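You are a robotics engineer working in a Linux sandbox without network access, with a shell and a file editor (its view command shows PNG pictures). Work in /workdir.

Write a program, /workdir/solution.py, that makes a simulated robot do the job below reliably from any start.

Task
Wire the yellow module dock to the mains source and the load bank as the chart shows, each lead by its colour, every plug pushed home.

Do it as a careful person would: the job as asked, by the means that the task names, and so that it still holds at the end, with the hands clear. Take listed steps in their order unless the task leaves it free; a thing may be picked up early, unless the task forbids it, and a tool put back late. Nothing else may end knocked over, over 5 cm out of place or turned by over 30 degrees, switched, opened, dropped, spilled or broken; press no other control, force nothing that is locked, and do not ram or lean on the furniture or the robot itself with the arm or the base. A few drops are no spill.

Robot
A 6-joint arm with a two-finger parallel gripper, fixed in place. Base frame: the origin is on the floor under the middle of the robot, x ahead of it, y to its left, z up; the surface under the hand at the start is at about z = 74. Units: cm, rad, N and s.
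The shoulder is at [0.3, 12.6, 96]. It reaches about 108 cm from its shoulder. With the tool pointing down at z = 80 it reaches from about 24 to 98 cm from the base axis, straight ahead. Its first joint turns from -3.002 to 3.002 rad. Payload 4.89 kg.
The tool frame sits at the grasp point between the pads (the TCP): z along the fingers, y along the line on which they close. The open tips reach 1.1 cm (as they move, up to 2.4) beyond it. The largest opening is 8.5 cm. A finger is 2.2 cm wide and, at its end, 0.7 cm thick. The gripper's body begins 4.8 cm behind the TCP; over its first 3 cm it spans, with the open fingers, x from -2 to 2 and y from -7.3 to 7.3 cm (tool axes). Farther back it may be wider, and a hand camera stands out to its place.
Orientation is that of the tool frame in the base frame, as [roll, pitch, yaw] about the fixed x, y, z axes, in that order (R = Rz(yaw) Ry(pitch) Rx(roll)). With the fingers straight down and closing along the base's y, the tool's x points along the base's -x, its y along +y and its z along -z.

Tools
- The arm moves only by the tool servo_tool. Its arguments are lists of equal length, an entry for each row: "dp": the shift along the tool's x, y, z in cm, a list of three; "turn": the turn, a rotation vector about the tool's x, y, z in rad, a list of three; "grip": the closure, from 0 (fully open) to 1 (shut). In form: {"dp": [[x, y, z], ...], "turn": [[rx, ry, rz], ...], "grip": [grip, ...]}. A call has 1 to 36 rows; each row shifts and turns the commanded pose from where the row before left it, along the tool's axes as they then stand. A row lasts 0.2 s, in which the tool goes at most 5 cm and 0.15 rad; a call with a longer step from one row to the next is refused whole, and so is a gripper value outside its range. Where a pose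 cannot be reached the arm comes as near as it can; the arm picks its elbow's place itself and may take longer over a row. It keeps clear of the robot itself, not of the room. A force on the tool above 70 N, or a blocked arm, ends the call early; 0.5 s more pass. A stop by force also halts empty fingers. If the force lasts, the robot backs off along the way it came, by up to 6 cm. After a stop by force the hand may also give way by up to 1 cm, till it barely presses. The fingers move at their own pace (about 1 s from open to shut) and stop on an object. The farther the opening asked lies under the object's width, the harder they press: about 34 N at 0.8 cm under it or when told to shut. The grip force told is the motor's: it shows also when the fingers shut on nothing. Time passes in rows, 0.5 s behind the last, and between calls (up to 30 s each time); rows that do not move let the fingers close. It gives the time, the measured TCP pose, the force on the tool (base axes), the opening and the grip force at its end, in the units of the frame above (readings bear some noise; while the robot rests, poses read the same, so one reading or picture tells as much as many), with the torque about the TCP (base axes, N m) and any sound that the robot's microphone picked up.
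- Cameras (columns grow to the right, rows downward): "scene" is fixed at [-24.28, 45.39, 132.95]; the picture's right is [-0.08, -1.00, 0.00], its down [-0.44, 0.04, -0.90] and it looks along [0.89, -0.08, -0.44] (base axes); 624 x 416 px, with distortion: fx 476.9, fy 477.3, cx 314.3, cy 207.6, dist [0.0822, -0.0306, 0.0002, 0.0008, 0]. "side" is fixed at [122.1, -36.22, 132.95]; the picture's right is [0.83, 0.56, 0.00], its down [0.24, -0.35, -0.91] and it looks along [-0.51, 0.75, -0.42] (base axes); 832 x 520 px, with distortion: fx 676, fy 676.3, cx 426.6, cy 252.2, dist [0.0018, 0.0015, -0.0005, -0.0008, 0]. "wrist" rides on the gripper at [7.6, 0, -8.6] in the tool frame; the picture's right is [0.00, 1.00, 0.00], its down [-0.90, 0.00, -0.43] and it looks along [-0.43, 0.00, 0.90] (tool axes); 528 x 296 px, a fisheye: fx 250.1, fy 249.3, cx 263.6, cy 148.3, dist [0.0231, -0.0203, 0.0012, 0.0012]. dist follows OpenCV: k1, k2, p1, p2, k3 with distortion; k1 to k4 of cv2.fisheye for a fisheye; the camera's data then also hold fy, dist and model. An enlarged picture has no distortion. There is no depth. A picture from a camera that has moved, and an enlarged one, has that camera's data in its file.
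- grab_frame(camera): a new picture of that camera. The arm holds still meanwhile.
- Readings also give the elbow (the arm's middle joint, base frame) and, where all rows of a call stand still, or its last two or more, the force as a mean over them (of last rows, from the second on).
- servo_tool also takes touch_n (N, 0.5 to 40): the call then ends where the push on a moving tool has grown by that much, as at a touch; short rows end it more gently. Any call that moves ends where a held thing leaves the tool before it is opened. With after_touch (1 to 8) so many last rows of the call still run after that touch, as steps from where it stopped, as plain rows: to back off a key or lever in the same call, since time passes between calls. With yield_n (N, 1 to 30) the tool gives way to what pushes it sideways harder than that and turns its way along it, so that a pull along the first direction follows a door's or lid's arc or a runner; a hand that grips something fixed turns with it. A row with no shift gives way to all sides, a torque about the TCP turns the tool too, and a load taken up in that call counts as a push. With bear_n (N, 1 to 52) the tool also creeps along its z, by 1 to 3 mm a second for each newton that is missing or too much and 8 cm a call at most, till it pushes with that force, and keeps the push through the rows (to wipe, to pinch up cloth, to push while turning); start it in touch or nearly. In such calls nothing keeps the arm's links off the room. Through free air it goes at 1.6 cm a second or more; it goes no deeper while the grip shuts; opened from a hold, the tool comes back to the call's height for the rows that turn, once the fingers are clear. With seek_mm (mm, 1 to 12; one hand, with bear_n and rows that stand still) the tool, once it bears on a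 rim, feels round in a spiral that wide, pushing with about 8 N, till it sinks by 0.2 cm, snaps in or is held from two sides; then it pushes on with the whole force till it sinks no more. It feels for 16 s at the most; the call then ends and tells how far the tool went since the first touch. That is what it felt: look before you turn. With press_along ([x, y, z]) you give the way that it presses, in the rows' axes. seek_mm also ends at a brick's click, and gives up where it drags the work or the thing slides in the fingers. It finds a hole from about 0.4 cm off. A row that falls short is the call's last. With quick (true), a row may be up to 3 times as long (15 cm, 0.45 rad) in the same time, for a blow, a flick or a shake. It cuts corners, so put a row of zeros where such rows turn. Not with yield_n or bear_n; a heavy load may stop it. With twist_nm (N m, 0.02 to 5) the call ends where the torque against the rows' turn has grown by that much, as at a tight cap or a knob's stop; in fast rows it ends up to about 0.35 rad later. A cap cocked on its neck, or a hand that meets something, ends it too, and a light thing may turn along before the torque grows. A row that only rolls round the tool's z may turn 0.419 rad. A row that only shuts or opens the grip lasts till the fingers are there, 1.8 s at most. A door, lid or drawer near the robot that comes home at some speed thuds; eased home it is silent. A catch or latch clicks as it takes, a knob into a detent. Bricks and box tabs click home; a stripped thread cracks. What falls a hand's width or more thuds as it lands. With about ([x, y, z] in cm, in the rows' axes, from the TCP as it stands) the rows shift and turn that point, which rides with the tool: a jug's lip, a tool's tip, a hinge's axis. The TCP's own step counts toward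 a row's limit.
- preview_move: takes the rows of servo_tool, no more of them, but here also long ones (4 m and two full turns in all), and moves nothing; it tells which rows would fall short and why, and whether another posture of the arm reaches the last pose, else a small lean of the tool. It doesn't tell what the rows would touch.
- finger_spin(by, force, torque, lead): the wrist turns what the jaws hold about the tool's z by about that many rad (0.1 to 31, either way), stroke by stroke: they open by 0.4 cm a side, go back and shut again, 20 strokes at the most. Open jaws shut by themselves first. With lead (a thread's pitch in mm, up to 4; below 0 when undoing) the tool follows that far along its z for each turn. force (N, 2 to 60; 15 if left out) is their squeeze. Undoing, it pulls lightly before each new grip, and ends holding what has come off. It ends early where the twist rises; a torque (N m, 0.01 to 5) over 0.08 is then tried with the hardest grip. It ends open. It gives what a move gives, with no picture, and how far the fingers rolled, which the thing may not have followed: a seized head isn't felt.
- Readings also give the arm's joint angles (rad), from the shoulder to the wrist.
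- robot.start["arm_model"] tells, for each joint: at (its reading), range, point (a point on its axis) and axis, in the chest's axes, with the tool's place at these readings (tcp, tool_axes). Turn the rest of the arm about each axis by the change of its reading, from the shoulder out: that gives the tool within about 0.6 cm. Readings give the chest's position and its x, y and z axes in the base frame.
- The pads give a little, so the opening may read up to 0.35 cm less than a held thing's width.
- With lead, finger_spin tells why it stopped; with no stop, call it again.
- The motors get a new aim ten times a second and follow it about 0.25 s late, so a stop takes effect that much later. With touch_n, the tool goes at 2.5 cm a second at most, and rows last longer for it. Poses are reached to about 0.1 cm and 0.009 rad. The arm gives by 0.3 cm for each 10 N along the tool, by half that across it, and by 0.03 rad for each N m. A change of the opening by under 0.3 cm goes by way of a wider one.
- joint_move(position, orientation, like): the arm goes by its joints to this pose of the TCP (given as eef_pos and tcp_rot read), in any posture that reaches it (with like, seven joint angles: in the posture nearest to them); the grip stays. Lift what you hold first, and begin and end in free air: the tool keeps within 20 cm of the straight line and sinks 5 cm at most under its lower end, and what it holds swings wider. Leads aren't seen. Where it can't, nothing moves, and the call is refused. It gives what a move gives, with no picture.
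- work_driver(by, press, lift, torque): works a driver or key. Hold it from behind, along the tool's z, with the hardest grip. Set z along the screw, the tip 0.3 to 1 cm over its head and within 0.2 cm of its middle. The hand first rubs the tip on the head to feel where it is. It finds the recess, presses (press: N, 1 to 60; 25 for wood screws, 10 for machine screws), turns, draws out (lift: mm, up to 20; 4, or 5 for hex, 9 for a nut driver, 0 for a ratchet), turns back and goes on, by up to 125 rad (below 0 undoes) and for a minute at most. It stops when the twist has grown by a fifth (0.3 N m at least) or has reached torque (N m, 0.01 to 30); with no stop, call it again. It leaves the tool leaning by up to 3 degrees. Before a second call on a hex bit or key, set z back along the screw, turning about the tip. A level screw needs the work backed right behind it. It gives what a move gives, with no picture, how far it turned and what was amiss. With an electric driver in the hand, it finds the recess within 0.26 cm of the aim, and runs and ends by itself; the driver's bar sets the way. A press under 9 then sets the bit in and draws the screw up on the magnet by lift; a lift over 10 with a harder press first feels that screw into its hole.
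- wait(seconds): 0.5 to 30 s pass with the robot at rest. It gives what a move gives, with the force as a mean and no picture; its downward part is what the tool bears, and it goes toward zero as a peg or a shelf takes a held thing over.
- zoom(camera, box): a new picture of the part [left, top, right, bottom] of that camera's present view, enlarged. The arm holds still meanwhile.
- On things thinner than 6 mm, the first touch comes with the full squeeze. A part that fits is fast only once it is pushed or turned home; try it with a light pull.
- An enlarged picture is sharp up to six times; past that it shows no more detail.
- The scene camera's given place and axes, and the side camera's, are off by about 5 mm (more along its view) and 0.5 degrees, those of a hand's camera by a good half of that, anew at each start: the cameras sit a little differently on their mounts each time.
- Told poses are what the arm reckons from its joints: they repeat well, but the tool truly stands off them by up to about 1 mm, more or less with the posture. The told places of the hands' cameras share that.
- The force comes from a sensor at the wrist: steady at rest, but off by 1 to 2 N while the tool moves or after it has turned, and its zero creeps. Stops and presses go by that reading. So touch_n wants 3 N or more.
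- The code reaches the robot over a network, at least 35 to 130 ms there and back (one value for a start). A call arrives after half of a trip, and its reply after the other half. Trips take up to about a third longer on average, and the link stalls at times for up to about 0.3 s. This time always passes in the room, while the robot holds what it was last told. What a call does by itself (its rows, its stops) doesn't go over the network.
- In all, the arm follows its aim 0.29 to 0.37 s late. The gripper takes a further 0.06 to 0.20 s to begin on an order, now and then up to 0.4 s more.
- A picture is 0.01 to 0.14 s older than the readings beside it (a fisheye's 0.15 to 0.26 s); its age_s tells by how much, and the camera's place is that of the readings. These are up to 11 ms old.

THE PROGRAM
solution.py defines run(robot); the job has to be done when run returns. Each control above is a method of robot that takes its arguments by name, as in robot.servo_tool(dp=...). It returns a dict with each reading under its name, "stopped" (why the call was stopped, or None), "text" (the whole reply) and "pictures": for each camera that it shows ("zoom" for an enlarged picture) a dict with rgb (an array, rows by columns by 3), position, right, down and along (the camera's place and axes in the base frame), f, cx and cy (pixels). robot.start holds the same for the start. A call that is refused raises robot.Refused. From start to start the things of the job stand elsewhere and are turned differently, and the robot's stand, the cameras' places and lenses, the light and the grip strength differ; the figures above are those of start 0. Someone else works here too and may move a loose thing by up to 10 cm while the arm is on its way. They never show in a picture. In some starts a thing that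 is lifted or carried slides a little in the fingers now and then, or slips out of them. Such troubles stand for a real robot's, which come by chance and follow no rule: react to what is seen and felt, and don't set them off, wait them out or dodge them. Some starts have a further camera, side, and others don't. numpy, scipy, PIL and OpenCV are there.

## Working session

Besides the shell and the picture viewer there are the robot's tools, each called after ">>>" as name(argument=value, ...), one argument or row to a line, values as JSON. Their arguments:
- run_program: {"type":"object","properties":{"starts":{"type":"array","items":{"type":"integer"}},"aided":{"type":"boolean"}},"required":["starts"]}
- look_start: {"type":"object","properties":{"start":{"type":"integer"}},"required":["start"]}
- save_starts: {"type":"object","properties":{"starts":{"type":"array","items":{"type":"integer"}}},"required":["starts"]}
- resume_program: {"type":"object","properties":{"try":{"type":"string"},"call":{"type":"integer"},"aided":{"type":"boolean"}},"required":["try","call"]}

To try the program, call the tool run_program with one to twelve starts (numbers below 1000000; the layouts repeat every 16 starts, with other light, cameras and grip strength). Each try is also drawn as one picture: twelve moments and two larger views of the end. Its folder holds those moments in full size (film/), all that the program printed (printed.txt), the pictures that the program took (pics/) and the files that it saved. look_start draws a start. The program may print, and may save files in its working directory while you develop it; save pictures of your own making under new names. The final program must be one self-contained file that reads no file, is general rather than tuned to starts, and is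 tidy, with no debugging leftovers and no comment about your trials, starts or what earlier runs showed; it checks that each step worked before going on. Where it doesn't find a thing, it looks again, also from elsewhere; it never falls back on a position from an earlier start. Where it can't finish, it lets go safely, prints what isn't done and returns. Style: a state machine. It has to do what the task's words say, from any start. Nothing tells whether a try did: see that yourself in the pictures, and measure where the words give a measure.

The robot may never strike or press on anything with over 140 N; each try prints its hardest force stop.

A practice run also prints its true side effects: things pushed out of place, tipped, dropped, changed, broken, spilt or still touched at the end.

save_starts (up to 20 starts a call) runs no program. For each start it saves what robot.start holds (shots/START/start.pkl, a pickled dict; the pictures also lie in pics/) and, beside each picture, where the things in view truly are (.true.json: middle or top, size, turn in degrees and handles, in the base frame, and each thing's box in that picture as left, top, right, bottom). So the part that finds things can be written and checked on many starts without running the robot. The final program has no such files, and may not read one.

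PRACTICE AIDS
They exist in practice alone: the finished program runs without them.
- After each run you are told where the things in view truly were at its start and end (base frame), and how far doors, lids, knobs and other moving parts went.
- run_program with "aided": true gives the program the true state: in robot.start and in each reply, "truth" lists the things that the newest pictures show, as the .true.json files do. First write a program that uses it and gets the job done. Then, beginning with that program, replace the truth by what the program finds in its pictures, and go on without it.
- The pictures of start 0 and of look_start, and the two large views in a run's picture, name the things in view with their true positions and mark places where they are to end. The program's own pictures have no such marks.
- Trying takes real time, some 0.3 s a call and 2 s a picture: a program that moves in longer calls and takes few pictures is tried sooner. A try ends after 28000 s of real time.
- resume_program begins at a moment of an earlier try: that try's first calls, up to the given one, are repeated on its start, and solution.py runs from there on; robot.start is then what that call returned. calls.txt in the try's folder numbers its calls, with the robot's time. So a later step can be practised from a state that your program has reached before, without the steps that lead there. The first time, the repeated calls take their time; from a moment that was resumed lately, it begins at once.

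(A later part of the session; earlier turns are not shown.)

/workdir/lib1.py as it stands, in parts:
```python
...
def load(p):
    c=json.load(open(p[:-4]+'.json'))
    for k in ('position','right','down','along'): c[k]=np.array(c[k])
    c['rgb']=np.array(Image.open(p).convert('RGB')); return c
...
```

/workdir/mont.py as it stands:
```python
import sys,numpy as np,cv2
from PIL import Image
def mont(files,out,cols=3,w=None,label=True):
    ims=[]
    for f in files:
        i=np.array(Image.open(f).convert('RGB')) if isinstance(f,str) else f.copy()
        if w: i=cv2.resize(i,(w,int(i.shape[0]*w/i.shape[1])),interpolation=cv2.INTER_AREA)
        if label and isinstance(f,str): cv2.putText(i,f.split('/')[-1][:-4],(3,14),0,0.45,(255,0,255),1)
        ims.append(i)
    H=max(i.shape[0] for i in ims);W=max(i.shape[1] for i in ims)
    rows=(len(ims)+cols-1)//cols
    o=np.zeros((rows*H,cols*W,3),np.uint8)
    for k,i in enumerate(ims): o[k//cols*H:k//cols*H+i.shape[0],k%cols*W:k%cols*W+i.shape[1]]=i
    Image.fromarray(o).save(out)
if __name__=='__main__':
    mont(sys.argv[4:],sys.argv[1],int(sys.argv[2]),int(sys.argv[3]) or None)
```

View /workdir/pics/a.png

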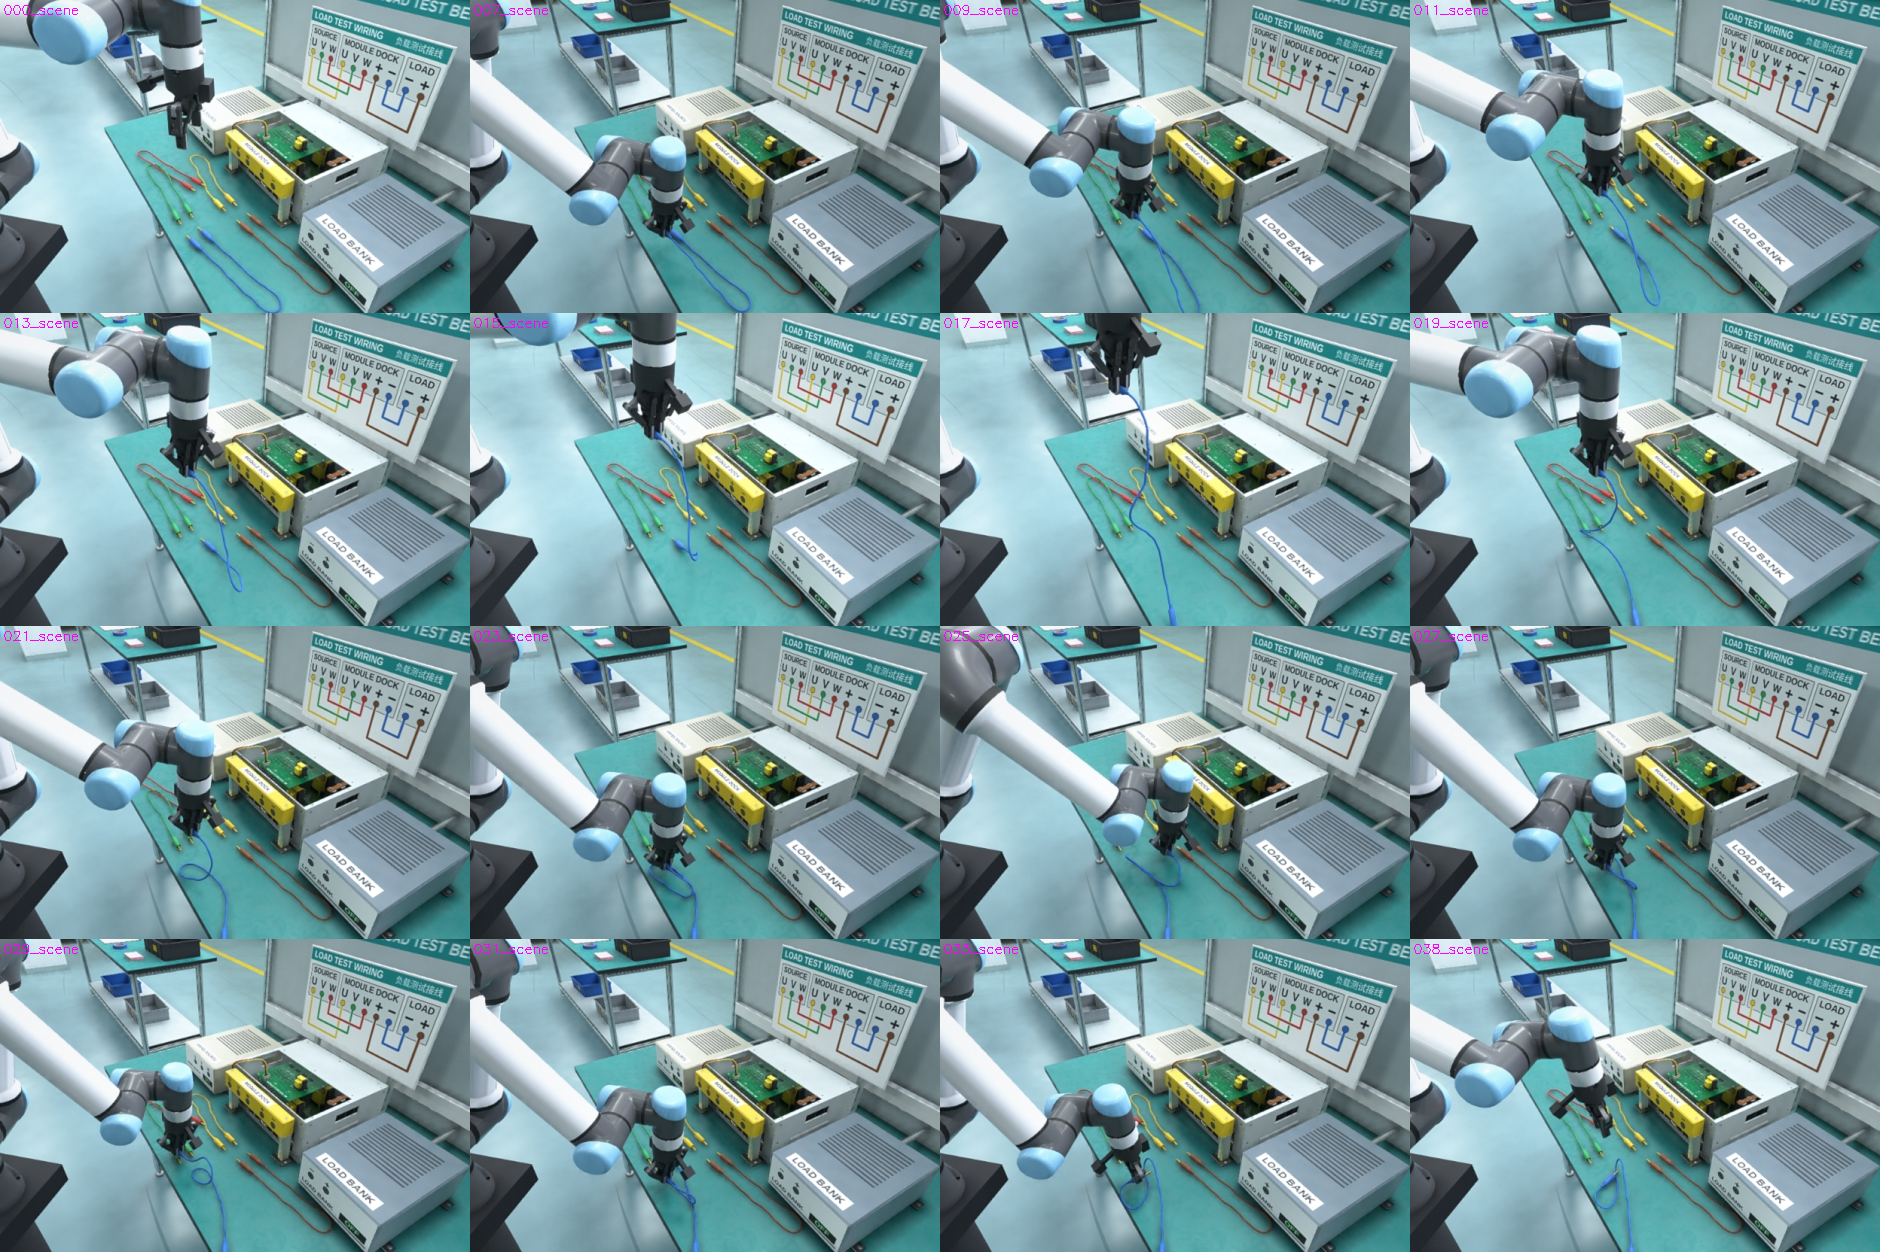

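```bash
cd /workdir; cat > src/a_geom.py <<'E'
from collections import namedtuple

import cv2
import numpy as np
from scipy.optimize import least_squares
from scipy.spatial import cKDTree
from scipy.spatial.transform import Rotation

UP = np.array([0.0, 0.0, 1.0])


# ---------------------------------------------------------------- geometry

def unit(v):
    return v / np.linalg.norm(v, axis=-1, keepdims=True)


def wrap(angle):
    return (angle + np.pi) % (2 * np.pi) - np.pi


def direction(heading, pitch=0.0):
    heading, pitch = np.broadcast_arrays(heading, pitch)
    return np.stack([np.cos(heading) * np.cos(pitch), np.sin(heading) * np.cos(pitch), np.sin(pitch)], -1)


def bearing(v):
    return np.arctan2(v[1], v[0])


def rotvec(v):
    return Rotation.from_rotvec(v).as_matrix()


def combinations(*values):
    return np.stack(np.meshgrid(*values, indexing="ij"), -1).reshape(-1, len(values))


def plane_grid(origin, across, down, half_across, half_down, step):
    a, b = np.meshgrid(np.arange(-half_across, half_across + 1e-6, step),
                       np.arange(-half_down, half_down + 1e-6, step))
    return origin + a[..., None] * across + b[..., None] * down


FINGERS_DOWN = np.diag([-1.0, 1.0, -1.0])


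def tool_axes(angles):
    """Angles are heading (away from the camera), roll about it and lean of the tips towards it."""
    heading, roll, lean = angles
    return Rotation.from_euler("ZXY", [heading, roll, -lean]).as_matrix() @ FINGERS_DOWN


def tool_angles(axes):
    return Rotation.from_matrix(axes @ FINGERS_DOWN).as_euler("ZXY") * [1, 1, -1]


class View:
    """A picture with its camera; axes holds right, down and along as columns."""

    def __init__(self, picture):
        self.rgb = picture["rgb"]
        axes = np.column_stack([picture[k] for k in ("right", "down", "along")])
        self.told = np.array(picture["position"], float), Rotation.from_matrix(axes).as_matrix()
        self.position, self.axes = self.told
        self.f = np.array([picture["f"], picture.get("fy", picture["f"])])
        self.centre = np.array([picture["cx"], picture["cy"]])
        self.dist = picture.get("dist")
        self.fisheye = picture.get("model") == "fisheye"
        self.size = np.array(self.rgb.shape[1::-1])
        self.free_rows = self.size[1]
        self.maps = {}

    def correct(self, mount):
        """Apply the error of the mount: a shift and a turn in the camera's own axes."""
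        position, axes = self.told
        self.position, self.axes = position + axes @ mount[:3], axes @ rotvec(mount[3:])
        return self

    def pixels(self, xy):
        if self.dist is not None:
            k, r2 = self.dist, np.sum(xy * xy, -1, keepdims=True) + 1e-12
            if self.fisheye:
                t = np.arctan(np.sqrt(r2))
                xy = xy * t * (1 + k[0] * t**2 + k[1] * t**4 + k[2] * t**6 + k[3] * t**8) / np.sqrt(r2)
            else:
                r2 = np.minimum(r2, 1.0)
                xy = xy * (1 + k[0] * r2 + k[1] * r2**2)
        return xy * self.f + self.centre

    def project(self, points):
        q = (np.asarray(points) - self.position) @ self.axes
        return self.pixels(q[..., :2] / np.maximum(q[..., 2:], 1e-3))

    def rays(self, uv):
        xy = (np.asarray(uv) - self.centre) / self.f
        return unit(np.concatenate([xy, np.ones_like(xy[..., :1])], -1) @ self.axes.T)

    def meet(self, uv, point, normal):
        """Where the rays of these pixels meet a plane."""
        rays = self.rays(uv)
        return self.position + rays * (((point - self.position) @ normal) / (rays @ normal))[..., None]

    def shows(self, points, margin=0):
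        uv = self.project(points)
        return np.all((uv >= margin) & (uv <= np.array([self.size[0], self.free_rows]) - 1 - margin), -1)

    def sample(self, image, points):
        return sample_pixels(image, self.project(points))


def sample_pixels(image, uv):
    flat = np.clip(uv, -9, 9999).astype(np.float32).reshape(-1, 2)
    padded = np.concatenate([flat, np.zeros((-len(flat) % 1024, 2), np.float32)]).reshape(-1, 1024, 2)
    values = cv2.remap(image, padded, None, cv2.INTER_LINEAR).reshape((-1,) + image.shape[2:])
    return values[:len(flat)].reshape(uv.shape[:-1] + image.shape[2:])
E
cat > src/b_arm.py <<'E'


# ---------------------------------------------------------------- arm

CAMERA_AT = np.array([7.6, 0.0, -8.6])
CAMERA_AXES = np.array([[0.0, -0.902, -0.431], [1.0, 0.0, 0.0], [0.0, -0.431, 0.902]])
FINGERS_FROM = 0.16     # open fingers hide the wrist picture below this slope
WIDEST = 8.6
ELBOW, WRIST_ROLL = 3, 6


class Kinematics:
    """The joint chain of robot.start, to tell which poses are comfortably in reach."""

    def __init__(self, start):
        model = start["arm_model"]
        self.at, self.range = np.array(model["at"]), np.array(model["range"])
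        self.axes = np.array(model["axis"])
        self.points = np.array(model["point"]) + start["chest position"]
        self.tcp = np.array(model["tcp"]) + start["chest position"]
        self.tool = Rotation.from_matrix(np.array(model["tool_axes"]).T).as_matrix()
        self.bearing = self.at[0] - bearing(self.tcp)

    def forward(self, q):
        turn, shift, axes, points = np.eye(3), np.zeros(3), [], []
        for step, axis, point in zip(rotvec(self.axes * (q - self.at)[:, None]), self.axes, self.points):
            axes.append(turn @ axis)
            points.append(turn @ point + shift)
            turn, shift = turn @ step, shift + turn @ (point - step @ point)
        return turn @ self.tcp + shift, turn @ self.tool, np.array(axes), np.array(points)

    def unwrap(self, position, heading):
        """The same heading, counted so that the last joint stays inside its range."""
        middle = bearing(position) + self.bearing
        return middle + wrap(heading - middle)

    def reaches(self, position, angles):
        q, axes = self.at.copy(), tool_axes(angles)
        q[0] = bearing(position) + self.bearing
        q[WRIST_ROLL] = q[0] - self.unwrap(position, angles[0])
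        for _ in range(30):
            p, r, joint_axes, joint_points = self.forward(q)
            error = np.r_[(position - p) / 30, Rotation.from_matrix(axes @ r.T).as_rotvec()]
            if np.linalg.norm(error) < 1e-3:
                inside = (q >= self.range[:, 0] + 0.08) & (q <= self.range[:, 1] - 0.08)
                return bool(np.all(inside | (self.range[:, 0] == self.range[:, 1])) and 0.4 < q[ELBOW] < 2.6)
            jacobian = np.vstack([np.cross(joint_axes, p - joint_points).T / 30, joint_axes.T])
            step = np.linalg.solve(jacobian.T @ jacobian + 1e-3 * np.eye(len(q)), jacobian.T @ error)
            q += step / max(1.0, np.abs(step).max() / 0.4)
        return False


class Arm:
    """Moves the tool through poses in the base frame and takes pictures with the wrist camera."""

    def __init__(self, robot):
        self.robot = robot
        self.kinematics = Kinematics(robot.start)
        self.lens = View(robot.start["pictures"]["wrist"])
        self.mount = np.zeros(6)
        self.heard = ""
        self.read(robot.start)
        self.opening = min(self.width + 0.1, WIDEST)
        self.aim_here()

    def read(self, reply):
        self.position = np.array(reply["eef_pos"], float)
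        self.axes = Rotation.from_euler("xyz", reply["tcp_rot"]).as_matrix()
        self.force = np.array(reply.get("mean force", reply["force"]), float)
        self.width = reply["grip_width"]
        self.stopped = reply["stopped"]
        self.heard += str(reply.get("heard", ""))
        self.time = reply["time_s"]  # dbg

    def aim_here(self):
        self.aim, self.angles = self.position.copy(), tool_angles(self.axes)
        self.angles[0] = self.kinematics.unwrap(self.aim, self.angles[0])

    def follow(self, poses, opening=None, step=4.0, turn=0.12, rest=2, **options):
        """Go through poses (position, angles); tells whether nothing stopped the move."""
        if opening is not None:
            self.opening = opening
        path = [np.r_[self.aim, self.angles]]
        for position, angles in poses:
            goal = np.r_[position, self.kinematics.unwrap(position, angles[0]), angles[1:]]
            change = goal - path[-1]
            rows = max(np.linalg.norm(change[:3]) / step, np.linalg.norm(change[3:]) / turn, 1e-6)
            path += list(np.linspace(path[-1], goal, int(np.ceil(rows)) + 1)[1:])
        path += [path[-1]] * rest
        axes = [tool_axes(pose[3:]) for pose in path]
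        shifts = [(r.T @ (b[:3] - a[:3])).tolist() for a, b, r in zip(path, path[1:], axes)]
        turns = [Rotation.from_matrix(a.T @ b).as_rotvec().round(7).tolist() for a, b in zip(axes, axes[1:])]
        grip = float(np.clip(1 - self.opening / WIDEST, 0, 1))
        for first in range(0, len(shifts), 36):
            rows = slice(first, first + 36)
            self.read(self.robot.servo_tool(dp=shifts[rows], turn=turns[rows],
                                            grip=[grip] * len(shifts[rows]), **options))
            if self.stopped:
                break
        self.aim, self.angles = path[-1][:3].copy(), path[-1][3:].copy()
        log("move", self.time, self.aim, self.angles, "err", self.position - self.aim, "F", self.force, "w", self.width, self.heard, self.stopped or "")  # dbg
        if self.stopped or np.linalg.norm(self.position - self.aim) > 1.5:
            self.aim_here()
            return False
        return True

    def move(self, position, angles=None, **options):
        return self.follow([(position, self.angles if angles is None else angles)], **options)

    def grip(self, opening):
        self.follow([(self.aim, self.angles)], opening=opening)

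    def picture(self, point, half, fingers_hide=True):
        """An enlarged wrist picture that shows half cm to each side of a point."""
        q = CAMERA_AXES.T @ (self.axes.T @ (point - self.position) - CAMERA_AT)
        middle, reach = np.clip(q[:2] / max(q[2], 1.0), -0.5, 0.5), min(half / max(q[2], 1.0), 0.8)
        corners = self.lens.pixels(middle + np.array([[-reach, -0.03], [reach, 0.03]]))
        left, top, right, bottom = np.clip(corners, 0, self.lens.size).ravel().tolist()
        reply = self.robot.zoom(camera="wrist", box=[left, top, right, bottom])
        view = View(reply["pictures"]["zoom"]).correct(self.mount)
        if fingers_hide:
            view.free_rows = int(np.clip(view.centre[1] + FINGERS_FROM * view.f[1], 1, view.size[1]))
        return view

    def viewpoint(self, point, angles, distance, slope):
        """The tool's position from which the point shows at that distance, slope above the middle."""
        sight = CAMERA_AXES @ unit(np.array([0.0, -slope, 1.0]))
        return point - tool_axes(angles) @ (CAMERA_AT + sight * distance)
E
cat > src/c_station.py <<'E'


# ---------------------------------------------------------------- the panels and their sockets

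# Socket rows as seen from the front: each socket's distance to the right of the row's middle.
ROWS = {"dock": {"U": -12.15, "V": -6.65, "W": -1.15, "+": 6.65, "-": 12.15},
        "source": {"U": -5.5, "V": 0.0, "W": 5.5},
        "load": {"-": -2.75, "+": 2.75}}
# Where to look for the other rows: to the right of and above the dock's.
ROW_BESIDE_DOCK = {"source": (-33.3, -4.6), "load": (31.9, -4.6)}
DOCK_ROW_HEIGHT = 12.38
BENCH_ABOUT = 74.0


def brightness(view):
    if "brightness" not in view.maps:
        view.maps["brightness"] = view.rgb.astype(np.float32) @ np.array([0.4, 0.5, 0.1], np.float32)
    return view.maps["brightness"]


def find_dock(view):
    """Rough row pose (x, y, z, heading) of the yellow bar in a wide picture, and how well it fits."""
    red, green, blue = view.rgb.astype(np.float32).transpose(2, 0, 1)
    yellow = np.clip(((np.minimum(red, green) - blue) / (np.maximum(red, green) + 20) - 0.2) / 0.2, 0, 1)
    section = [(0.0, -1.3), (0.0, 2.8), (2.8, 3.4)]
    inner = [(s, n, h) for s in np.linspace(-14.3, 14.3, 9) for n, h in section]
    outer = [(s, n, h) for s in np.linspace(-10, 10, 6) for n, h in [(0.0, -4.0), (6.5, 4.0)]]
    outer += [(s, n, h) for s in (-18.0, 18.0) for n, h in section]
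    s, n, h = np.array(inner + outer).T
    weights = np.r_[np.full(len(inner), 1 / len(inner)), np.full(len(outer), -1 / len(outer))]
    z = BENCH_ABOUT + DOCK_ROW_HEIGHT

    def scores(poses):
        cos, sin = np.cos(poses[:, 2:]), np.sin(poses[:, 2:])
        points = np.stack([poses[:, :1] + sin * s + cos * n, poses[:, 1:2] - cos * s + sin * n, z + h + 0 * cos], -1)
        return view.sample(yellow, points) @ weights

    places = combinations(np.arange(-110.0, 110, 2), np.arange(-110.0, 110, 2), [z + 1.5])
    places = places[(view.sample(cv2.dilate(yellow, np.ones((5, 5))), places) > 0.5)
                    & (np.hypot(places[:, 0], places[:, 1]) < 115)]
    if not len(places):
        return None, 0.0
    poses = np.array([(p[0], p[1], bearing(p) + turn) for p in places for turn in np.arange(-1.3, 1.31, 0.1)])
    poses = poses[np.argmax(scores(poses))] + combinations(*[np.linspace(-1, 1, 11)] * 3) * [3, 3, 0.15]
    fit = scores(poses)
    x, y, heading = poses[fit > fit.max() - 0.03].mean(0)
    return np.array([x, y, z, heading]), float(fit.max())


def socket_centre(view, guess, heading, share=0.9):
    """The middle of a socket's dark rim near a guess, if that share of the rim shows."""
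    angle, radius = np.linspace(0, 2 * np.pi, 48, endpoint=False), np.arange(0.64, 1.4, 0.02)
    right = direction(heading - np.pi / 2)
    spokes = np.cos(angle)[:, None] * right + np.sin(angle)[:, None] * UP
    terms = np.column_stack([np.ones_like(angle), np.cos(angle), np.sin(angle), np.cos(2 * angle), np.sin(2 * angle)])
    for _ in range(2):
        points = guess + spokes[:, None] * radius[:, None]
        if not view.shows(points).all():
            return None
        rise = np.gradient(cv2.GaussianBlur(view.sample(brightness(view), points), (9, 1), 1.5), axis=1)
        weight = np.clip(rise - 0.5 * rise.max(1, keepdims=True), 0, None) + 1e-9
        edge, good = weight @ radius / weight.sum(1), np.ones(len(angle), bool)
        for _ in range(3):
            shape = np.linalg.lstsq(terms[good], edge[good], rcond=None)[0]
            miss = np.abs(terms @ shape - edge)
            good = miss < max(0.03, 2 * np.median(miss))
        guess = guess + shape[1] * right + shape[2] * UP
    return guess if np.mean(miss < 0.04) >= share and 0.8 < shape[0] < 1.25 else None


def find_row(view, pose, offsets, slack):
    """Pixels of a row's sockets, by label, sought within slack cm of the row's supposed pose."""
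    span = max(abs(o) for o in offsets.values())
    grid = plane_grid(pose[:3], direction(pose[3] - np.pi / 2), -UP, span + slack + 1, slack + 1, 0.1)
    radius = np.hypot(*np.meshgrid(*[np.arange(-14, 15) * 0.1] * 2))
    pattern = np.interp(radius, [0.3, 0.4, 0.65, 0.78, 0.92, 1.08], [0.2, 0.45, 0.45, 0.15, 0.15, 1.0])
    flat = cv2.copyMakeBorder(view.sample(brightness(view), grid), 14, 14, 14, 14, cv2.BORDER_REPLICATE)
    match = cv2.matchTemplate(flat, pattern.astype(np.float32), cv2.TM_CCOEFF_NORMED) * view.shows(grid, 8)
    wide, border = cv2.dilate(match, np.ones((7, 5))), int(span * 10)
    best, cells = -1.0, None
    for scale, slant in combinations(np.arange(0.85, 1.16, 0.025), np.arange(-0.12, 0.121, 0.03)):
        steps = np.round(np.outer(list(offsets.values()), [slant, 1]) * scale * 10).astype(int)
        total = sum(np.roll(wide, tuple(-step), (0, 1)) for step in steps)[:, border:-border]
        if total.max() > best:
            best, cells = total.max(), steps + np.unravel_index(total.argmax(), total.shape) + [0, border]
    found = {}
    for label, (row, column) in zip(offsets, cells):
        window = slice(max(row - 4, 0), max(row + 5, 0)), slice(max(column - 4, 0), max(column + 5, 0))
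        if match[window].size and match[window].max() > 0.7:
            guess = grid[window].reshape(-1, 3)[match[window].argmax()]
            centre = socket_centre(view, guess, pose[3])
            if centre is not None:
                found[label] = view.project(centre)
    return found


class Station:
    """The three socket rows, fitted together with the wrist camera's mount to all sightings.

    Station coordinates are (to the right of the dock's middle, into the panels, above the bench).
    """

    def __init__(self, dock):
        self.rows = {"dock": dock}
        self.guesses = dict(self.rows)
        self.sightings = []

    @property
    def heading(self):
        return self.rows["dock"][3]

    @property
    def bench(self):
        return self.rows["dock"][2] - DOCK_ROW_HEIGHT

    @property
    def axes(self):
        return np.column_stack([direction(self.heading - np.pi / 2), direction(self.heading), UP])

    def place(self, local):
        return np.r_[self.rows["dock"][:2], self.bench] + np.asarray(local) @ self.axes.T

    def local(self, points):
        return (points - self.place(np.zeros(3))) @ self.axes

    def expect(self, row):
        right, up = ROW_BESIDE_DOCK[row]
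        self.rows[row] = self.guesses[row] = np.r_[self.place([right, 0, DOCK_ROW_HEIGHT + up]), self.heading]

    def socket(self, socket, rows=None):
        row, label = socket
        pose = (rows or self.rows)[row]
        return pose[:3] + direction(pose[3] - np.pi / 2) * ROWS[row][label]

    def inward(self, socket):
        return direction(self.rows[socket[0]][3])

    def adjust(self, mount):
        """Refit the rows and the mount; returns the mount and the misfit in cm."""
        names = list(self.rows)

        def misfit(x):
            rows = dict(zip(names, x[6:].reshape(-1, 4)))
            errors = []
            for view, row, found in self.sightings:
                points = np.array([self.socket((row, label), rows) for label in found])
                miss = view.correct(x[:6]).project(points) - np.array(list(found.values()))
                errors.append((miss / view.f).ravel() * np.linalg.norm(rows[row][:3] - view.position))
            return np.concatenate(errors)

        def residuals(x):
            drift = (x[6:].reshape(-1, 4) - [self.guesses[n] for n in names]) / [5, 5, 2, 0.1]
            return np.r_[misfit(x) / 0.04, x[:6] / [0.25, 0.25, 0.5, 0.005, 0.005, 0.005], drift.ravel()]

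        x = least_squares(residuals, np.concatenate([mount] + [self.rows[n] for n in names]),
                          loss="soft_l1", x_scale="jac").x
        self.rows = dict(zip(names, x[6:].reshape(-1, 4)))
        return x[:6], float(np.sqrt(np.mean(misfit(x) ** 2)))
E
cat > src/dbg.py <<'E'
LOG = open("log.txt", "w")  # dbg
np.set_printoptions(precision=2, suppress=True, linewidth=220)  # dbg
def log(*a): print(*a, file=LOG, flush=True)  # dbg
E
cat src/a_geom.py src/dbg.py src/b_arm.py src/c_station.py > solution.py; cat >> solution.py <<'E'
def run(robot):
    import pickle
    a=Arm(robot)
    pose,fit=find_dock(View(robot.start['pictures']['scene'])); log(pose,fit)
    st=Station(pose)
    for row,dh,lean,dist in [('dock',0,0.1,34),('dock',0,0.6,27),('dock',0.6,0.2,29),('source',0.5,0.2,24),('source',-0.4,0.4,24),('dock',-0.6,0.2,29),('load',-0.6,0.25,24),('load',0.3,0.45,24)]:
        first=not any(s[1]==row for s in st.sightings)
        if row not in st.rows: st.expect(row)
        P=st.rows[row]; ang=[P[3]+dh,0,lean]; p=a.viewpoint(P[:3],ang,dist,0.05)
        log(a.kinematics.reaches(p,ang))
        a.move(p,ang)
        v=a.picture(P[:3],(20 if first else 16) if row=='dock' else 11)
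        f=find_row(v,P,ROWS[row],6 if first else 2)
        st.sightings.append((v,row,f)); a.mount,e=st.adjust(a.mount); log(row,list(f),st.rows[row],a.mount,e)
    st.sightings=[]
    pickle.dump((st.rows,a.mount),open('station.pkl','wb'))
    for s,dh in [(22,0.0),(8,0.4),(-5,-0.4),(-20,0)]:
        P=st.place([s,-14,0]); ang=[st.heading+dh,0,0.0]; p=a.viewpoint(P,ang,40,0.25)
        log(a.kinematics.reaches(p,ang))
        a.move(p,ang); a.picture(P,22)
E
```

```text
(no output)
```

>>> run_program(
  starts=[2,3,4,5,7,9,11,14,15],
)

```text
start 2: the program ran to its end; ended at 32 s after 24 calls; force stops 0; side effects: none; picture: runs/008_start2/film.png
truly, at the start (base frame, cm): yellow power lead middle [41.1, 60.0, 74.5]; yellow test plug middle [54.3, 49.9, 74.7], turned -120.0 degrees; yellow test plug middle [56.7, 53.4, 74.7], turned -121.0 degrees; green power lead middle [29.5, 59.8, 74.4]; green test plug middle [35.9, 43.2, 74.7], turned -156.0 degrees; green test plug middle [37.9, 46.8, 74.7], turned -157.0 degrees; red power lead middle [51.7, 56.2, 74.5]; red test plug middle [59.6, 41.9, 74.7], turned -147.0 degrees; red test plug middle [63.2, 44.3, 74.7], turned 33.0 degrees; brown power lead middle [76.1, 15.3, 74.3]; brown test plug middle [68.0, 30.0, 74.7], turned -159.0 degrees; brown test plug middle [72.0, 31.5, 74.7], turned -159.0 degrees; blue power lead middle [68.1, 23.5, 74.5]; blue test plug middle [55.6, 32.5, 74.7], turned 67.0 degrees; blue test plug middle [57.3, 36.5, 74.7], turned -114.0 degrees
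truly, at the end (base frame, cm): yellow power lead middle [41.1, 60.0, 74.5]; yellow test plug middle [54.3, 49.9, 74.7], turned -120.0 degrees; yellow test plug middle [56.7, 53.4, 74.7], turned -121.0 degrees; green power lead middle [29.5, 59.8, 74.4]; green test plug middle [35.9, 43.2, 74.7], turned -156.0 degrees; green test plug middle [37.9, 46.8, 74.7], turned -157.0 degrees; red power lead middle [51.7, 56.2, 74.5]; red test plug middle [59.6, 41.9, 74.7], turned -147.0 degrees; red test plug middle [63.2, 44.3, 74.7], turned 33.0 degrees; brown power lead middle [76.1, 15.3, 74.3]; brown test plug middle [68.0, 30.0, 74.7], turned -159.0 degrees; brown test plug middle [72.0, 31.5, 74.7], turned -159.0 degrees; blue power lead middle [68.1, 23.5, 74.5]; blue test plug middle [55.6, 32.5, 74.7], turned 67.0 degrees; blue test plug middle [57.3, 36.5, 74.7], turned -114.0 degrees

start 3: the program ran to its end; ended at 34 s after 24 calls; force stops 0; side effects: none; picture: runs/008_start3/film.png
truly, at the start (base frame, cm): yellow power lead middle [55.4, 52.6, 74.3]; yellow test plug middle [66.6, 40.1, 74.7], turned -131.0 degrees; yellow test plug middle [69.5, 43.4, 74.7], turned 52.0 degrees; green power lead middle [41.4, 53.6, 74.3]; green test plug middle [46.9, 37.7, 74.7], turned -154.0 degrees; green test plug middle [50.7, 39.6, 74.7], turned -154.0 degrees; red power lead middle [44.8, 40.0, 74.5]; red test plug middle [59.3, 31.9, 74.7], turned -107.0 degrees; red test plug middle [60.5, 36.0, 74.7], turned 74.0 degrees; brown power lead middle [82.0, 17.0, 74.5]; brown test plug middle [73.1, 31.1, 74.7], turned 23.0 degrees; brown test plug middle [76.5, 32.9, 74.7], turned 28.0 degrees; blue power lead middle [82.7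, 17.4, 74.5]; blue test plug middle [66.2, 19.5, 74.7], turned 72.0 degrees; blue test plug middle [67.0, 23.5, 74.8], turned 66.0 degrees
truly, at the end (base frame, cm): yellow power lead middle [55.4, 52.6, 74.3]; yellow test plug middle [66.6, 40.1, 74.7], turned -131.0 degrees; yellow test plug middle [69.5, 43.4, 74.7], turned 52.0 degrees; green power lead middle [41.4, 53.6, 74.3]; green test plug middle [46.9, 37.7, 74.7], turned -154.0 degrees; green test plug middle [50.7, 39.6, 74.7], turned -154.0 degrees; red power lead middle [44.8, 40.0, 74.5]; red test plug middle [59.3, 31.9, 74.7], turned -107.0 degrees; red test plug middle [60.5, 36.0, 74.7], turned 74.0 degrees; brown power lead middle [82.0, 17.0, 74.5]; brown test plug middle [73.1, 31.1, 74.7], turned 23.0 degrees; brown test plug middle [76.5, 32.9, 74.7], turned 28.0 degrees; blue power lead middle [82.7, 17.4, 74.5]; blue test plug middle [66.2, 19.5, 74.7], turned 72.0 degrees; blue test plug middle [67.0, 23.5, 74.8], turned 66.0 degrees

start 4: the program ran to its end; ended at 31 s after 24 calls; force stops 0; side effects: none; picture: runs/008_start4/film.png
truly, at the start (base frame, cm): yellow power lead middle [49.2, 57.9, 74.4]; yellow test plug middle [59.4, 45.5, 74.7], turned -133.0 degrees; yellow test plug middle [63.2, 47.7, 74.7], turned 49.0 degrees; green power lead middle [35.6, 48.1, 74.3]; green test plug middle [43.3, 33.2, 74.7], turned -146.0 degrees; green test plug middle [46.9, 35.7, 74.7], turned -146.0 degrees; red power lead middle [50.5, 46.7, 74.3]; red test plug middle [54.3, 30.4, 74.7], turned -165.0 degrees; red test plug middle [58.3, 31.7, 74.7], turned -160.0 degrees; brown power lead middle [84.8, 27.0, 79.8]; brown test plug middle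 [70.7, 28.8, 74.7], turned 76.0 degrees; brown test plug middle [71.8, 33.1, 74.7], turned -104.0 degrees; blue power lead middle [80.5, 16.9, 74.3]; blue test plug middle [63.8, 18.7, 74.7], turned 77.0 degrees; blue test plug middle [64.8, 22.9, 74.7], turned 77.0 degrees
truly, at the end (base frame, cm): yellow power lead middle [49.2, 57.9, 74.4]; yellow test plug middle [59.4, 45.5, 74.7], turned -133.0 degrees; yellow test plug middle [63.2, 47.7, 74.7], turned 49.0 degrees; green power lead middle [35.6, 48.1, 74.3]; green test plug middle [43.3, 33.2, 74.7], turned -146.0 degrees; green test plug middle [46.9, 35.7, 74.7], turned -146.0 degrees; red power lead middle [50.5, 46.7, 74.3]; red test plug middle [54.3, 30.4, 74.7], turned -165.0 degrees; red test plug middle [58.3, 31.7, 74.7], turned -160.0 degrees; brown power lead middle [84.8, 27.0, 79.8]; brown test plug middle [70.7, 28.8, 74.7], turned 76.0 degrees; brown test plug middle [71.8, 33.1, 74.7], turned -104.0 degrees; blue power lead middle [80.5, 16.9, 74.3]; blue test plug middle [63.8, 18.7, 74.7], turned 77.0 degrees; blue test plug middle [64.8, 22.9, 74.7], turned 77.0 degrees

start 5: the program ran to its end; ended at 32 s after 24 calls; force stops 0; side effects: none; picture: runs/008_start5/film.png
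truly, at the start (base frame, cm): yellow power lead middle [46.5, 46.8, 74.3]; yellow test plug middle [59.1, 35.7, 74.7], turned -124.0 degrees; yellow test plug middle [61.5, 39.3, 74.7], turned 58.0 degrees; green power lead middle [24.2, 44.0, 74.3]; green test plug middle [37.4, 33.6, 74.7], turned -121.0 degrees; green test plug middle [39.6, 37.2, 74.7], turned -121.0 degrees; red power lead middle [37.5, 38.8, 74.4]; red test plug middle [51.8, 29.8, 74.7], turned -109.0 degrees; red test plug middle [53.2, 33.9, 74.7], turned 72.0 degrees; brown power lead middle [81.5, 15.6, 74.3]; brown test plug middle [69.8, 24.9, 74.7], turned -112.0 degrees; brown test plug middle [71.3, 28.9, 74.7], turned -113.0 degrees; blue power lead middle [69.8, 3.1, 74.3]; blue test plug middle [58.5, 15.6, 74.7], turned 35.0 degrees; blue test plug middle [62.0, 18.0, 74.7], turned 35.0 degrees
truly, at the end (base frame, cm): yellow power lead middle [46.5, 46.8, 74.3]; yellow test plug middle [59.1, 35.7, 74.7], turned -124.0 degrees; yellow test plug middle [61.5, 39.3, 74.7], turned 58.0 degrees; green power lead middle [24.2, 44.0, 74.3]; green test plug middle [37.4, 33.6, 74.7], turned -121.0 degrees; green test plug middle [39.6, 37.2, 74.7], turned -121.0 degrees; red power lead middle [37.5, 38.8, 74.4]; red test plug middle [51.8, 29.8, 74.7], turned -109.0 degrees; red test plug middle [53.2, 33.9, 74.7], turned 72.0 degrees; brown power lead middle [81.5, 15.6, 74.3]; brown test plug middle [69.8, 24.9, 74.7], turned -112.0 degrees; brown test plug middle [71.3, 28.9, 74.7], turned -113.0 degrees; blue power lead middle [69.8, 3.1, 74.3]; blue test plug middle [58.5, 15.6, 74.7], turned 35.0 degrees; blue test plug middle [62.0, 18.0, 74.7], turned 35.0 degrees

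start 7: the program ran to its end; ended at 31 s after 24 calls; force stops 0; side effects: none; picture: runs/008_start7/film.png
truly, at the start (base frame, cm): yellow power lead middle [51.4, 55.7, 74.3]; yellow test plug middle [60.2, 42.6, 74.7], turned -155.0 degrees; yellow test plug middle [64.1, 44.4, 74.7], turned -158.0 degrees; green power lead middle [36.3, 47.7, 74.3]; green test plug middle [44.4, 33.0, 74.7], turned -144.0 degrees; green test plug middle [47.9, 35.6, 74.7], turned -144.0 degrees; red power lead middle [46.3, 43.8, 74.3]; red test plug middle [55.5, 29.5, 74.7], turned -132.0 degrees; red test plug middle [58.3, 32.8, 74.7], turned 49.0 degrees; brown power lead middle [77.9, 13.7, 74.6]; brown test plug middle [72.2, 29.2, 74.7], turned -159.0 degrees; brown test plug middle [76.8, 30.7, 74.7], turned -168.0 degrees; blue power lead middle [79.8, 12.5, 74.5]; blue test plug middle [63.3, 15.7, 74.7], turned -113.0 degrees; blue test plug middle [64.7, 19.9, 74.7], turned -110.0 degrees
truly, at the end (base frame, cm): yellow power lead middle [51.4, 55.7, 74.3]; yellow test plug middle [60.2, 42.6, 74.7], turned -155.0 degrees; yellow test plug middle [64.1, 44.4, 74.7], turned -158.0 degrees; green power lead middle [36.3, 47.7, 74.3]; green test plug middle [44.4, 33.0, 74.7], turned -144.0 degrees; green test plug middle [47.9, 35.6, 74.7], turned -144.0 degrees; red power lead middle [46.3, 43.8, 74.3]; red test plug middle [55.5, 29.5, 74.7], turned -132.0 degrees; red test plug middle [58.3, 32.8, 74.7], turned 49.0 degrees; brown power lead middle [77.9, 13.7, 74.6]; brown test plug middle [72.2, 29.2, 74.7], turned -159.0 degrees; brown test plug middle [76.8, 30.7, 74.7], turned -168.0 degrees; blue power lead middle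 [79.8, 12.5, 74.5]; blue test plug middle [63.3, 15.7, 74.7], turned -113.0 degrees; blue test plug middle [64.7, 19.9, 74.7], turned -110.0 degrees

start 9: the program ran to its end; ended at 31 s after 24 calls; force stops 0; side effects: none; picture: runs/008_start9/film.png
truly, at the start (base frame, cm): yellow power lead middle [45.9, 44.2, 74.3]; yellow test plug middle [55.7, 30.5, 74.7], turned -137.0 degrees; yellow test plug middle [58.8, 33.4, 74.7], turned 45.0 degrees; green power lead middle [40.2, 30.1, 74.3]; green test plug middle [50.2, 16.6, 74.7], turned -136.0 degrees; green test plug middle [53.3, 19.6, 74.7], turned -137.0 degrees; red power lead middle [36.9, 41.1, 74.3]; red test plug middle [47.5, 28.0, 74.7], turned -134.0 degrees; red test plug middle [50.4, 31.1, 74.7], turned 47.0 degrees; brown power lead middle [87.6, 8.4, 74.3]; brown test plug middle [73.5, 17.6, 74.7], turned -131.0 degrees; brown test plug middle [76.4, 20.9, 74.7], turned -131.0 degrees; blue power lead middle [66.5, 6.2, 74.3]; blue test plug middle [58.5, 21.0, 74.7], turned 21.0 degrees; blue test plug middle [62.5, 22.6, 74.7], turned 21.0 degrees
truly, at the end (base frame, cm): yellow power lead middle [45.9, 44.2, 74.3]; yellow test plug middle [55.7, 30.5, 74.7], turned -137.0 degrees; yellow test plug middle [58.8, 33.4, 74.7], turned 45.0 degrees; green power lead middle [40.2, 30.1, 74.3]; green test plug middle [50.2, 16.6, 74.7], turned -136.0 degrees; green test plug middle [53.3, 19.6, 74.7], turned -137.0 degrees; red power lead middle [36.9, 41.1, 74.3]; red test plug middle [47.5, 28.0, 74.7], turned -134.0 degrees; red test plug middle [50.4, 31.1, 74.7], turned 47.0 degrees; brown power lead middle [87.6, 8.4, 74.3]; brown test plug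 middle [73.5, 17.6, 74.7], turned -131.0 degrees; brown test plug middle [76.4, 20.9, 74.7], turned -131.0 degrees; blue power lead middle [66.5, 6.2, 74.3]; blue test plug middle [58.5, 21.0, 74.7], turned 21.0 degrees; blue test plug middle [62.5, 22.6, 74.7], turned 21.0 degrees

start 11: the program ran to its end; ended at 32 s after 24 calls; force stops 0; side effects: none; picture: runs/008_start11/film.png
truly, at the start (base frame, cm): yellow power lead middle [51.0, 63.5, 74.4]; yellow test plug middle [61.4, 51.1, 74.7], turned -144.0 degrees; yellow test plug middle [64.8, 53.7, 74.7], turned -144.0 degrees; green power lead middle [37.1, 43.2, 74.2]; green test plug middle [50.7, 33.2, 74.7], turned -119.0 degrees; green test plug middle [52.7, 37.0, 74.7], turned -119.0 degrees; red power lead middle [51.7, 55.2, 74.3]; red test plug middle [57.8, 39.5, 74.7], turned -153.0 degrees; red test plug middle [61.6, 41.5, 74.7], turned 29.0 degrees; brown power lead middle [84.9, 26.4, 74.3]; brown test plug middle [72.4, 34.8, 74.7], turned -108.0 degrees; brown test plug middle [73.7, 38.9, 74.7], turned -109.0 degrees; blue power lead middle [83.1, 15.1, 74.3]; blue test plug middle [67.9, 22.3, 74.7], turned 57.0 degrees; blue test plug middle [70.3, 25.9, 74.7], turned 58.0 degrees
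truly, at the end (base frame, cm): yellow power lead middle [51.0, 63.5, 74.4]; yellow test plug middle [61.4, 51.1, 74.7], turned -144.0 degrees; yellow test plug middle [64.8, 53.7, 74.7], turned -144.0 degrees; green power lead middle [37.1, 43.2, 74.2]; green test plug middle [50.7, 33.2, 74.7], turned -119.0 degrees; green test plug middle [52.7, 37.0, 74.7], turned -119.0 degrees; red power lead middle [51.7, 55.2, 74.3]; red test plug middle [57.8, 39.5, 74.7], turned -153.0 degrees; red test plug middle [61.6, 41.5, 74.7], turned 29.0 degrees; brown power lead middle [84.9, 26.4, 74.3]; brown test plug middle [72.4, 34.8, 74.7], turned -108.0 degrees; brown test plug middle [73.7, 38.9, 74.7], turned -109.0 degrees; blue power lead middle [83.1, 15.1, 74.3]; blue test plug middle [67.9, 22.3, 74.7], turned 57.0 degrees; blue test plug middle [70.3, 25.9, 74.7], turned 58.0 degrees

start 14: the program ran to its end; ended at 34 s after 24 calls; force stops 0; side effects: none; picture: runs/008_start14/film.png
truly, at the start (base frame, cm): yellow power lead middle [42.6, 50.9, 74.3]; yellow test plug middle [58.6, 45.6, 74.7], turned -101.0 degrees; yellow test plug middle [59.4, 49.9, 74.7], turned 83.0 degrees; green power lead middle [26.9, 49.4, 74.3]; green test plug middle [39.4, 38.2, 74.7], turned -125.0 degrees; green test plug middle [41.8, 41.7, 74.7], turned -125.0 degrees; red power lead middle [32.5, 64.4, 74.3]; red test plug middle [42.3, 50.5, 74.8], turned -77.0 degrees; red test plug middle [45.8, 54.1, 74.8], turned 69.0 degrees; brown power lead middle [80.2, 23.1, 74.3]; brown test plug middle [67.5, 31.0, 74.7], turned -104.0 degrees; brown test plug middle [68.6, 35.1, 74.7], turned -105.0 degrees; blue power lead middle [68.5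, 16.0, 74.3]; blue test plug middle [54.8, 25.7, 74.7], turned 47.0 degrees; blue test plug middle [57.7, 28.9, 74.7], turned 48.0 degrees
truly, at the end (base frame, cm): yellow power lead middle [42.6, 50.9, 74.3]; yellow test plug middle [58.6, 45.6, 74.7], turned -101.0 degrees; yellow test plug middle [59.4, 49.9, 74.7], turned 83.0 degrees; green power lead middle [26.9, 49.4, 74.3]; green test plug middle [39.4, 38.2, 74.7], turned -125.0 degrees; green test plug middle [41.8, 41.7, 74.7], turned -125.0 degrees; red power lead middle [32.5, 64.4, 74.3]; red test plug middle [42.3, 50.5, 74.8], turned -77.0 degrees; red test plug middle [45.8, 54.1, 74.8], turned 69.0 degrees; brown power lead middle [80.2, 23.1, 74.3]; brown test plug middle [67.5, 31.0, 74.7], turned -104.0 degrees; brown test plug middle [68.6, 35.1, 74.7], turned -105.0 degrees; blue power lead middle [68.5, 16.0, 74.3]; blue test plug middle [54.8, 25.7, 74.7], turned 47.0 degrees; blue test plug middle [57.7, 28.9, 74.7], turned 48.0 degrees

start 15: the program ran to its end; ended at 33 s after 24 calls; force stops 0; side effects: none; picture: runs/008_start15/film.png
truly, at the start (base frame, cm): yellow power lead middle [45.2, 52.2, 74.3]; yellow test plug middle [59.6, 43.6, 74.7], turned -114.0 degrees; yellow test plug middle [61.4, 47.5, 74.7], turned 69.0 degrees; green power lead middle [33.3, 39.7, 74.1]; green test plug middle [46.8, 29.7, 74.7], turned -118.0 degrees; green test plug middle [48.9, 33.5, 74.7], turned -118.0 degrees; red power lead middle [50.9, 41.1, 74.3]; red test plug middle [62.8, 29.3, 74.7], turned -128.0 degrees; red test plug middle [65.5, 32.7, 74.7], turned 53.0 degrees; brown power lead middle [91.2, 10.2, 74.6]; brown test plug middle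 [80.4, 23.2, 74.8], turned -127.0 degrees; brown test plug middle [84.0, 25.2, 74.7], turned 34.0 degrees; blue power lead middle [84.6, 13.6, 74.3]; blue test plug middle [68.1, 16.3, 74.7], turned 75.0 degrees; blue test plug middle [69.1, 20.5, 74.7], turned 73.0 degrees
truly, at the end (base frame, cm): yellow power lead middle [45.2, 52.2, 74.3]; yellow test plug middle [59.6, 43.6, 74.7], turned -114.0 degrees; yellow test plug middle [61.4, 47.5, 74.7], turned 69.0 degrees; green power lead middle [33.3, 39.7, 74.1]; green test plug middle [46.8, 29.7, 74.7], turned -118.0 degrees; green test plug middle [48.9, 33.5, 74.7], turned -118.0 degrees; red power lead middle [50.9, 41.1, 74.3]; red test plug middle [62.8, 29.3, 74.7], turned -128.0 degrees; red test plug middle [65.5, 32.7, 74.7], turned 53.0 degrees; brown power lead middle [91.2, 10.2, 74.6]; brown test plug middle [80.4, 23.2, 74.8], turned -127.0 degrees; brown test plug middle [84.0, 25.2, 74.7], turned 34.0 degrees; blue power lead middle [84.6, 13.6, 74.3]; blue test plug middle [68.1, 16.3, 74.7], turned 75.0 degrees; blue test plug middle [69.1, 20.5, 74.7], turned 73.0 degrees
```

```bash
cd /workdir; grep -h -c False runs/008_*/log.txt | tr '\n' ' '; for s in 2 3 4 5 7 9 11 14 15; do head -1 runs/008_start$s/log.txt | tr '\n' ' '; grep '^dock' runs/008_start$s/log.txt | tail -1 | cut -c1-200;  done; grep -h -E '^(dock|source|load)' runs/008_*/log.txt | cut -d']' -f1 | sort | uniq -c
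cat > dev.py <<'E'
import glob,json,pickle,os,sys,time
from PIL import Image
from mont import mont
def log(*a): pass
for f in sorted(glob.glob('/workdir/src/[a-z]_*.py')): exec(open(f).read())
np.set_printoptions(precision=2,suppress=True,linewidth=200)
def loadview(p,mount=None,hide=True):
    c=json.load(open(p[:-4]+'.json')); c['rgb']=np.array(Image.open(p).convert('RGB')); v=View(c)
    if mount is not None:
        v.correct(mount)
        if hide: v.free_rows=int(np.clip(v.centre[1]+FINGERS_FROM*v.f[1],1,v.size[1]))
    return v
def loadstation(d):
    rows,m=pickle.load(open(d+'/station.pkl','rb')); st=Station(rows['dock']); st.rows=rows; return st,m
def truth(i):
    d={}
    for c in ['scene','wrist','side']:
        for t in json.load(open(f'/workdir/shots/{i}/pics/000_{c}.true.json'))['things']: d[(t['name'],tuple(t['centre']))]=t
    return [t for t in d.values() if 'plug' in t['name']]
E
cat > t6.py <<'E'
from dev import *
out=[]
for s in [2,3,4,5,7,9,11,14,15]:
    d=f'runs/008_start{s}'; st,m=loadstation(d)
    print(s,' '.join('%s(%.0f,%.1f)'%(t['name'][:2],*st.local(np.array(t['centre']))[:2]) for t in truth(s)))
    ps=sorted(glob.glob(d+'/pics/*zoom.png'))[-4:]
    if s in (2,4,5,14): out+=ps
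mont(out,'pics/a.png',4,420)
E
python3 t6.py
```

```text
0 0 0 0 0 0 0 0 0 [66.07 47.73 86.38  0.81] 0.7465717563474619 dock ['U', 'V', 'W', '+', '-'] [65.85 47.2  86.46  0.79] [ 0.34  0.29 -0.13 -0.   -0.   -0.  ] 0.009699662410632637
[75.7  47.2  86.38  0.7 ] 0.8315403682214242 dock ['U', 'V', 'W', '+', '-'] [73.14 47.2  86.4   0.79] [-0.04  0.19 -0.4  -0.   -0.   -0.  ] 0.008758020247817471
[69.55 42.3  86.38  0.83] 0.7664617018567191 dock ['U', 'V', 'W', '+', '-'] [69.66 43.3  86.34  0.79] [-0.07  0.22  0.27 -0.    0.   -0.  ] 0.013462595154021761
[66.6  40.9  86.38  0.83] 0.7848180035750071 dock ['U', 'V', 'W', '+', '-'] [66.   39.94 86.41  0.78] [-0.18  0.23  0.26 -0.   -0.01 -0.  ] 0.011237597820613123
[71.4  41.1  86.38  0.86] 0.7946585139466656 dock ['U', 'V', 'W', '+', '-'] [69.46 43.46 86.36  0.79] [ 0.38 -0.01 -0.25 -0.    0.   -0.  ] 0.01068411051152854
[65.6  32.53 86.38  0.8 ] 0.7191640933354695 dock ['U', 'V', 'W', '+'] [65.91 32.85 86.46  0.79] [ 0.16 -0.22  0.52  0.   -0.   -0.  ] 0.007599852180690933
[70.4  51.5  86.38  0.8 ] 0.6341970414268197 dock ['U', 'V', 'W', '+', '-'] [69.7  50.59 86.41  0.79] [-0.1   0.03 -0.11 -0.    0.01  0.  ] 0.009595492439606109
[62.6  50.   86.38  0.72] 0.7207713991196618 dock ['U', 'V', 'W', '+', '-'] [62.53 50.65 86.37  0.79] [ 0.03 -0.03 -0.26 -0.    0.01  0.  ] 0.010155716648246663
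[74.   39.4  86.38  0.82] 0.7671254122698747 dock ['U', 'V', 'W', '+', '-'] [73.08 40.1  86.37  0.79] [ 0.03  0.15 -0.36 -0.    0.   -0.  ] 0.008912523704781168
      1 dock ['+', '-'
      2 dock ['U', 'V', 'W', '+'
     31 dock ['U', 'V', 'W', '+', '-'
      2 dock ['V', 'W', '+', '-'
      1 load ['+'
     17 load ['-', '+'
     18 source ['U', 'V', 'W'
2 ye(-10,-6.2) ye(-11,-2.0) gr(-18,-23.9) gr(-20,-20.0) re(-1,-8.2) re(0,-3.9) br(14,-10.7) br(15,-6.8) bl(3,-17.7) bl(1,-13.6)
3 ye(0,-9.7) ye(0,-5.3) gr(-12,-25.2) gr(-11,-21.2) re(1,-20.6) re(-1,-16.9) br(11,-11.4) br(12,-7.8) bl(15,-24.5) bl(12,-21.1)
4 ye(-9,-5.7) ye(-8,-1.5) gr(-12,-25.8) gr(-11,-21.5) re(-2,-20.0) re(0,-16.2) br(11,-9.5) br(9,-5.7) bl(13,-21.6) bl(11,-17.9)
5 ye(-2,-7.9) ye(-3,-3.6) gr(-16,-24.8) gr(-17,-20.7) re(-3,-17.2) re(-5,-13.3) br(13,-7.9) br(12,-4.0) bl(12,-22.5) bl(13,-18.3)
7 ye(-6,-7.1) ye(-4,-3.1) gr(-10,-25.1) gr(-10,-20.8) re(-0,-19.7) re(-0,-15.4) br(12,-8.2) br(14,-3.9) bl(15,-24.1) bl(13,-20.1)
9 ye(-6,-8.9) ye(-5,-4.6) gr(0,-22.6) gr(0,-18.3) re(-10,-16.4) re(-10,-12.2) br(16,-5.4) br(16,-1.1) bl(3,-13.6) bl(5,-9.7)
11 ye(-6,-5.5) ye(-6,-1.3) gr(-1,-25.7) gr(-2,-21.6) re(-1,-16.3) re(1,-12.2) br(13,-9.3) br(11,-5.4) bl(19,-21.3) bl(18,-17.0)
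14 ye(1,-6.3) ye(-2,-2.7) gr(-8,-25.1) gr(-8,-21.0) re(-14,-14.4) re(-14,-9.4) br(17,-10.4) br(15,-6.7) bl(12,-23.1) bl(12,-18.8)
15 ye(-12,-7.0) ye(-13,-3.0) gr(-11,-25.9) gr(-12,-21.7) re(0,-14.9) re(-0,-10.6) br(17,-6.8) br(18,-2.8) bl(13,-20.4) bl(11,-16.7)
```

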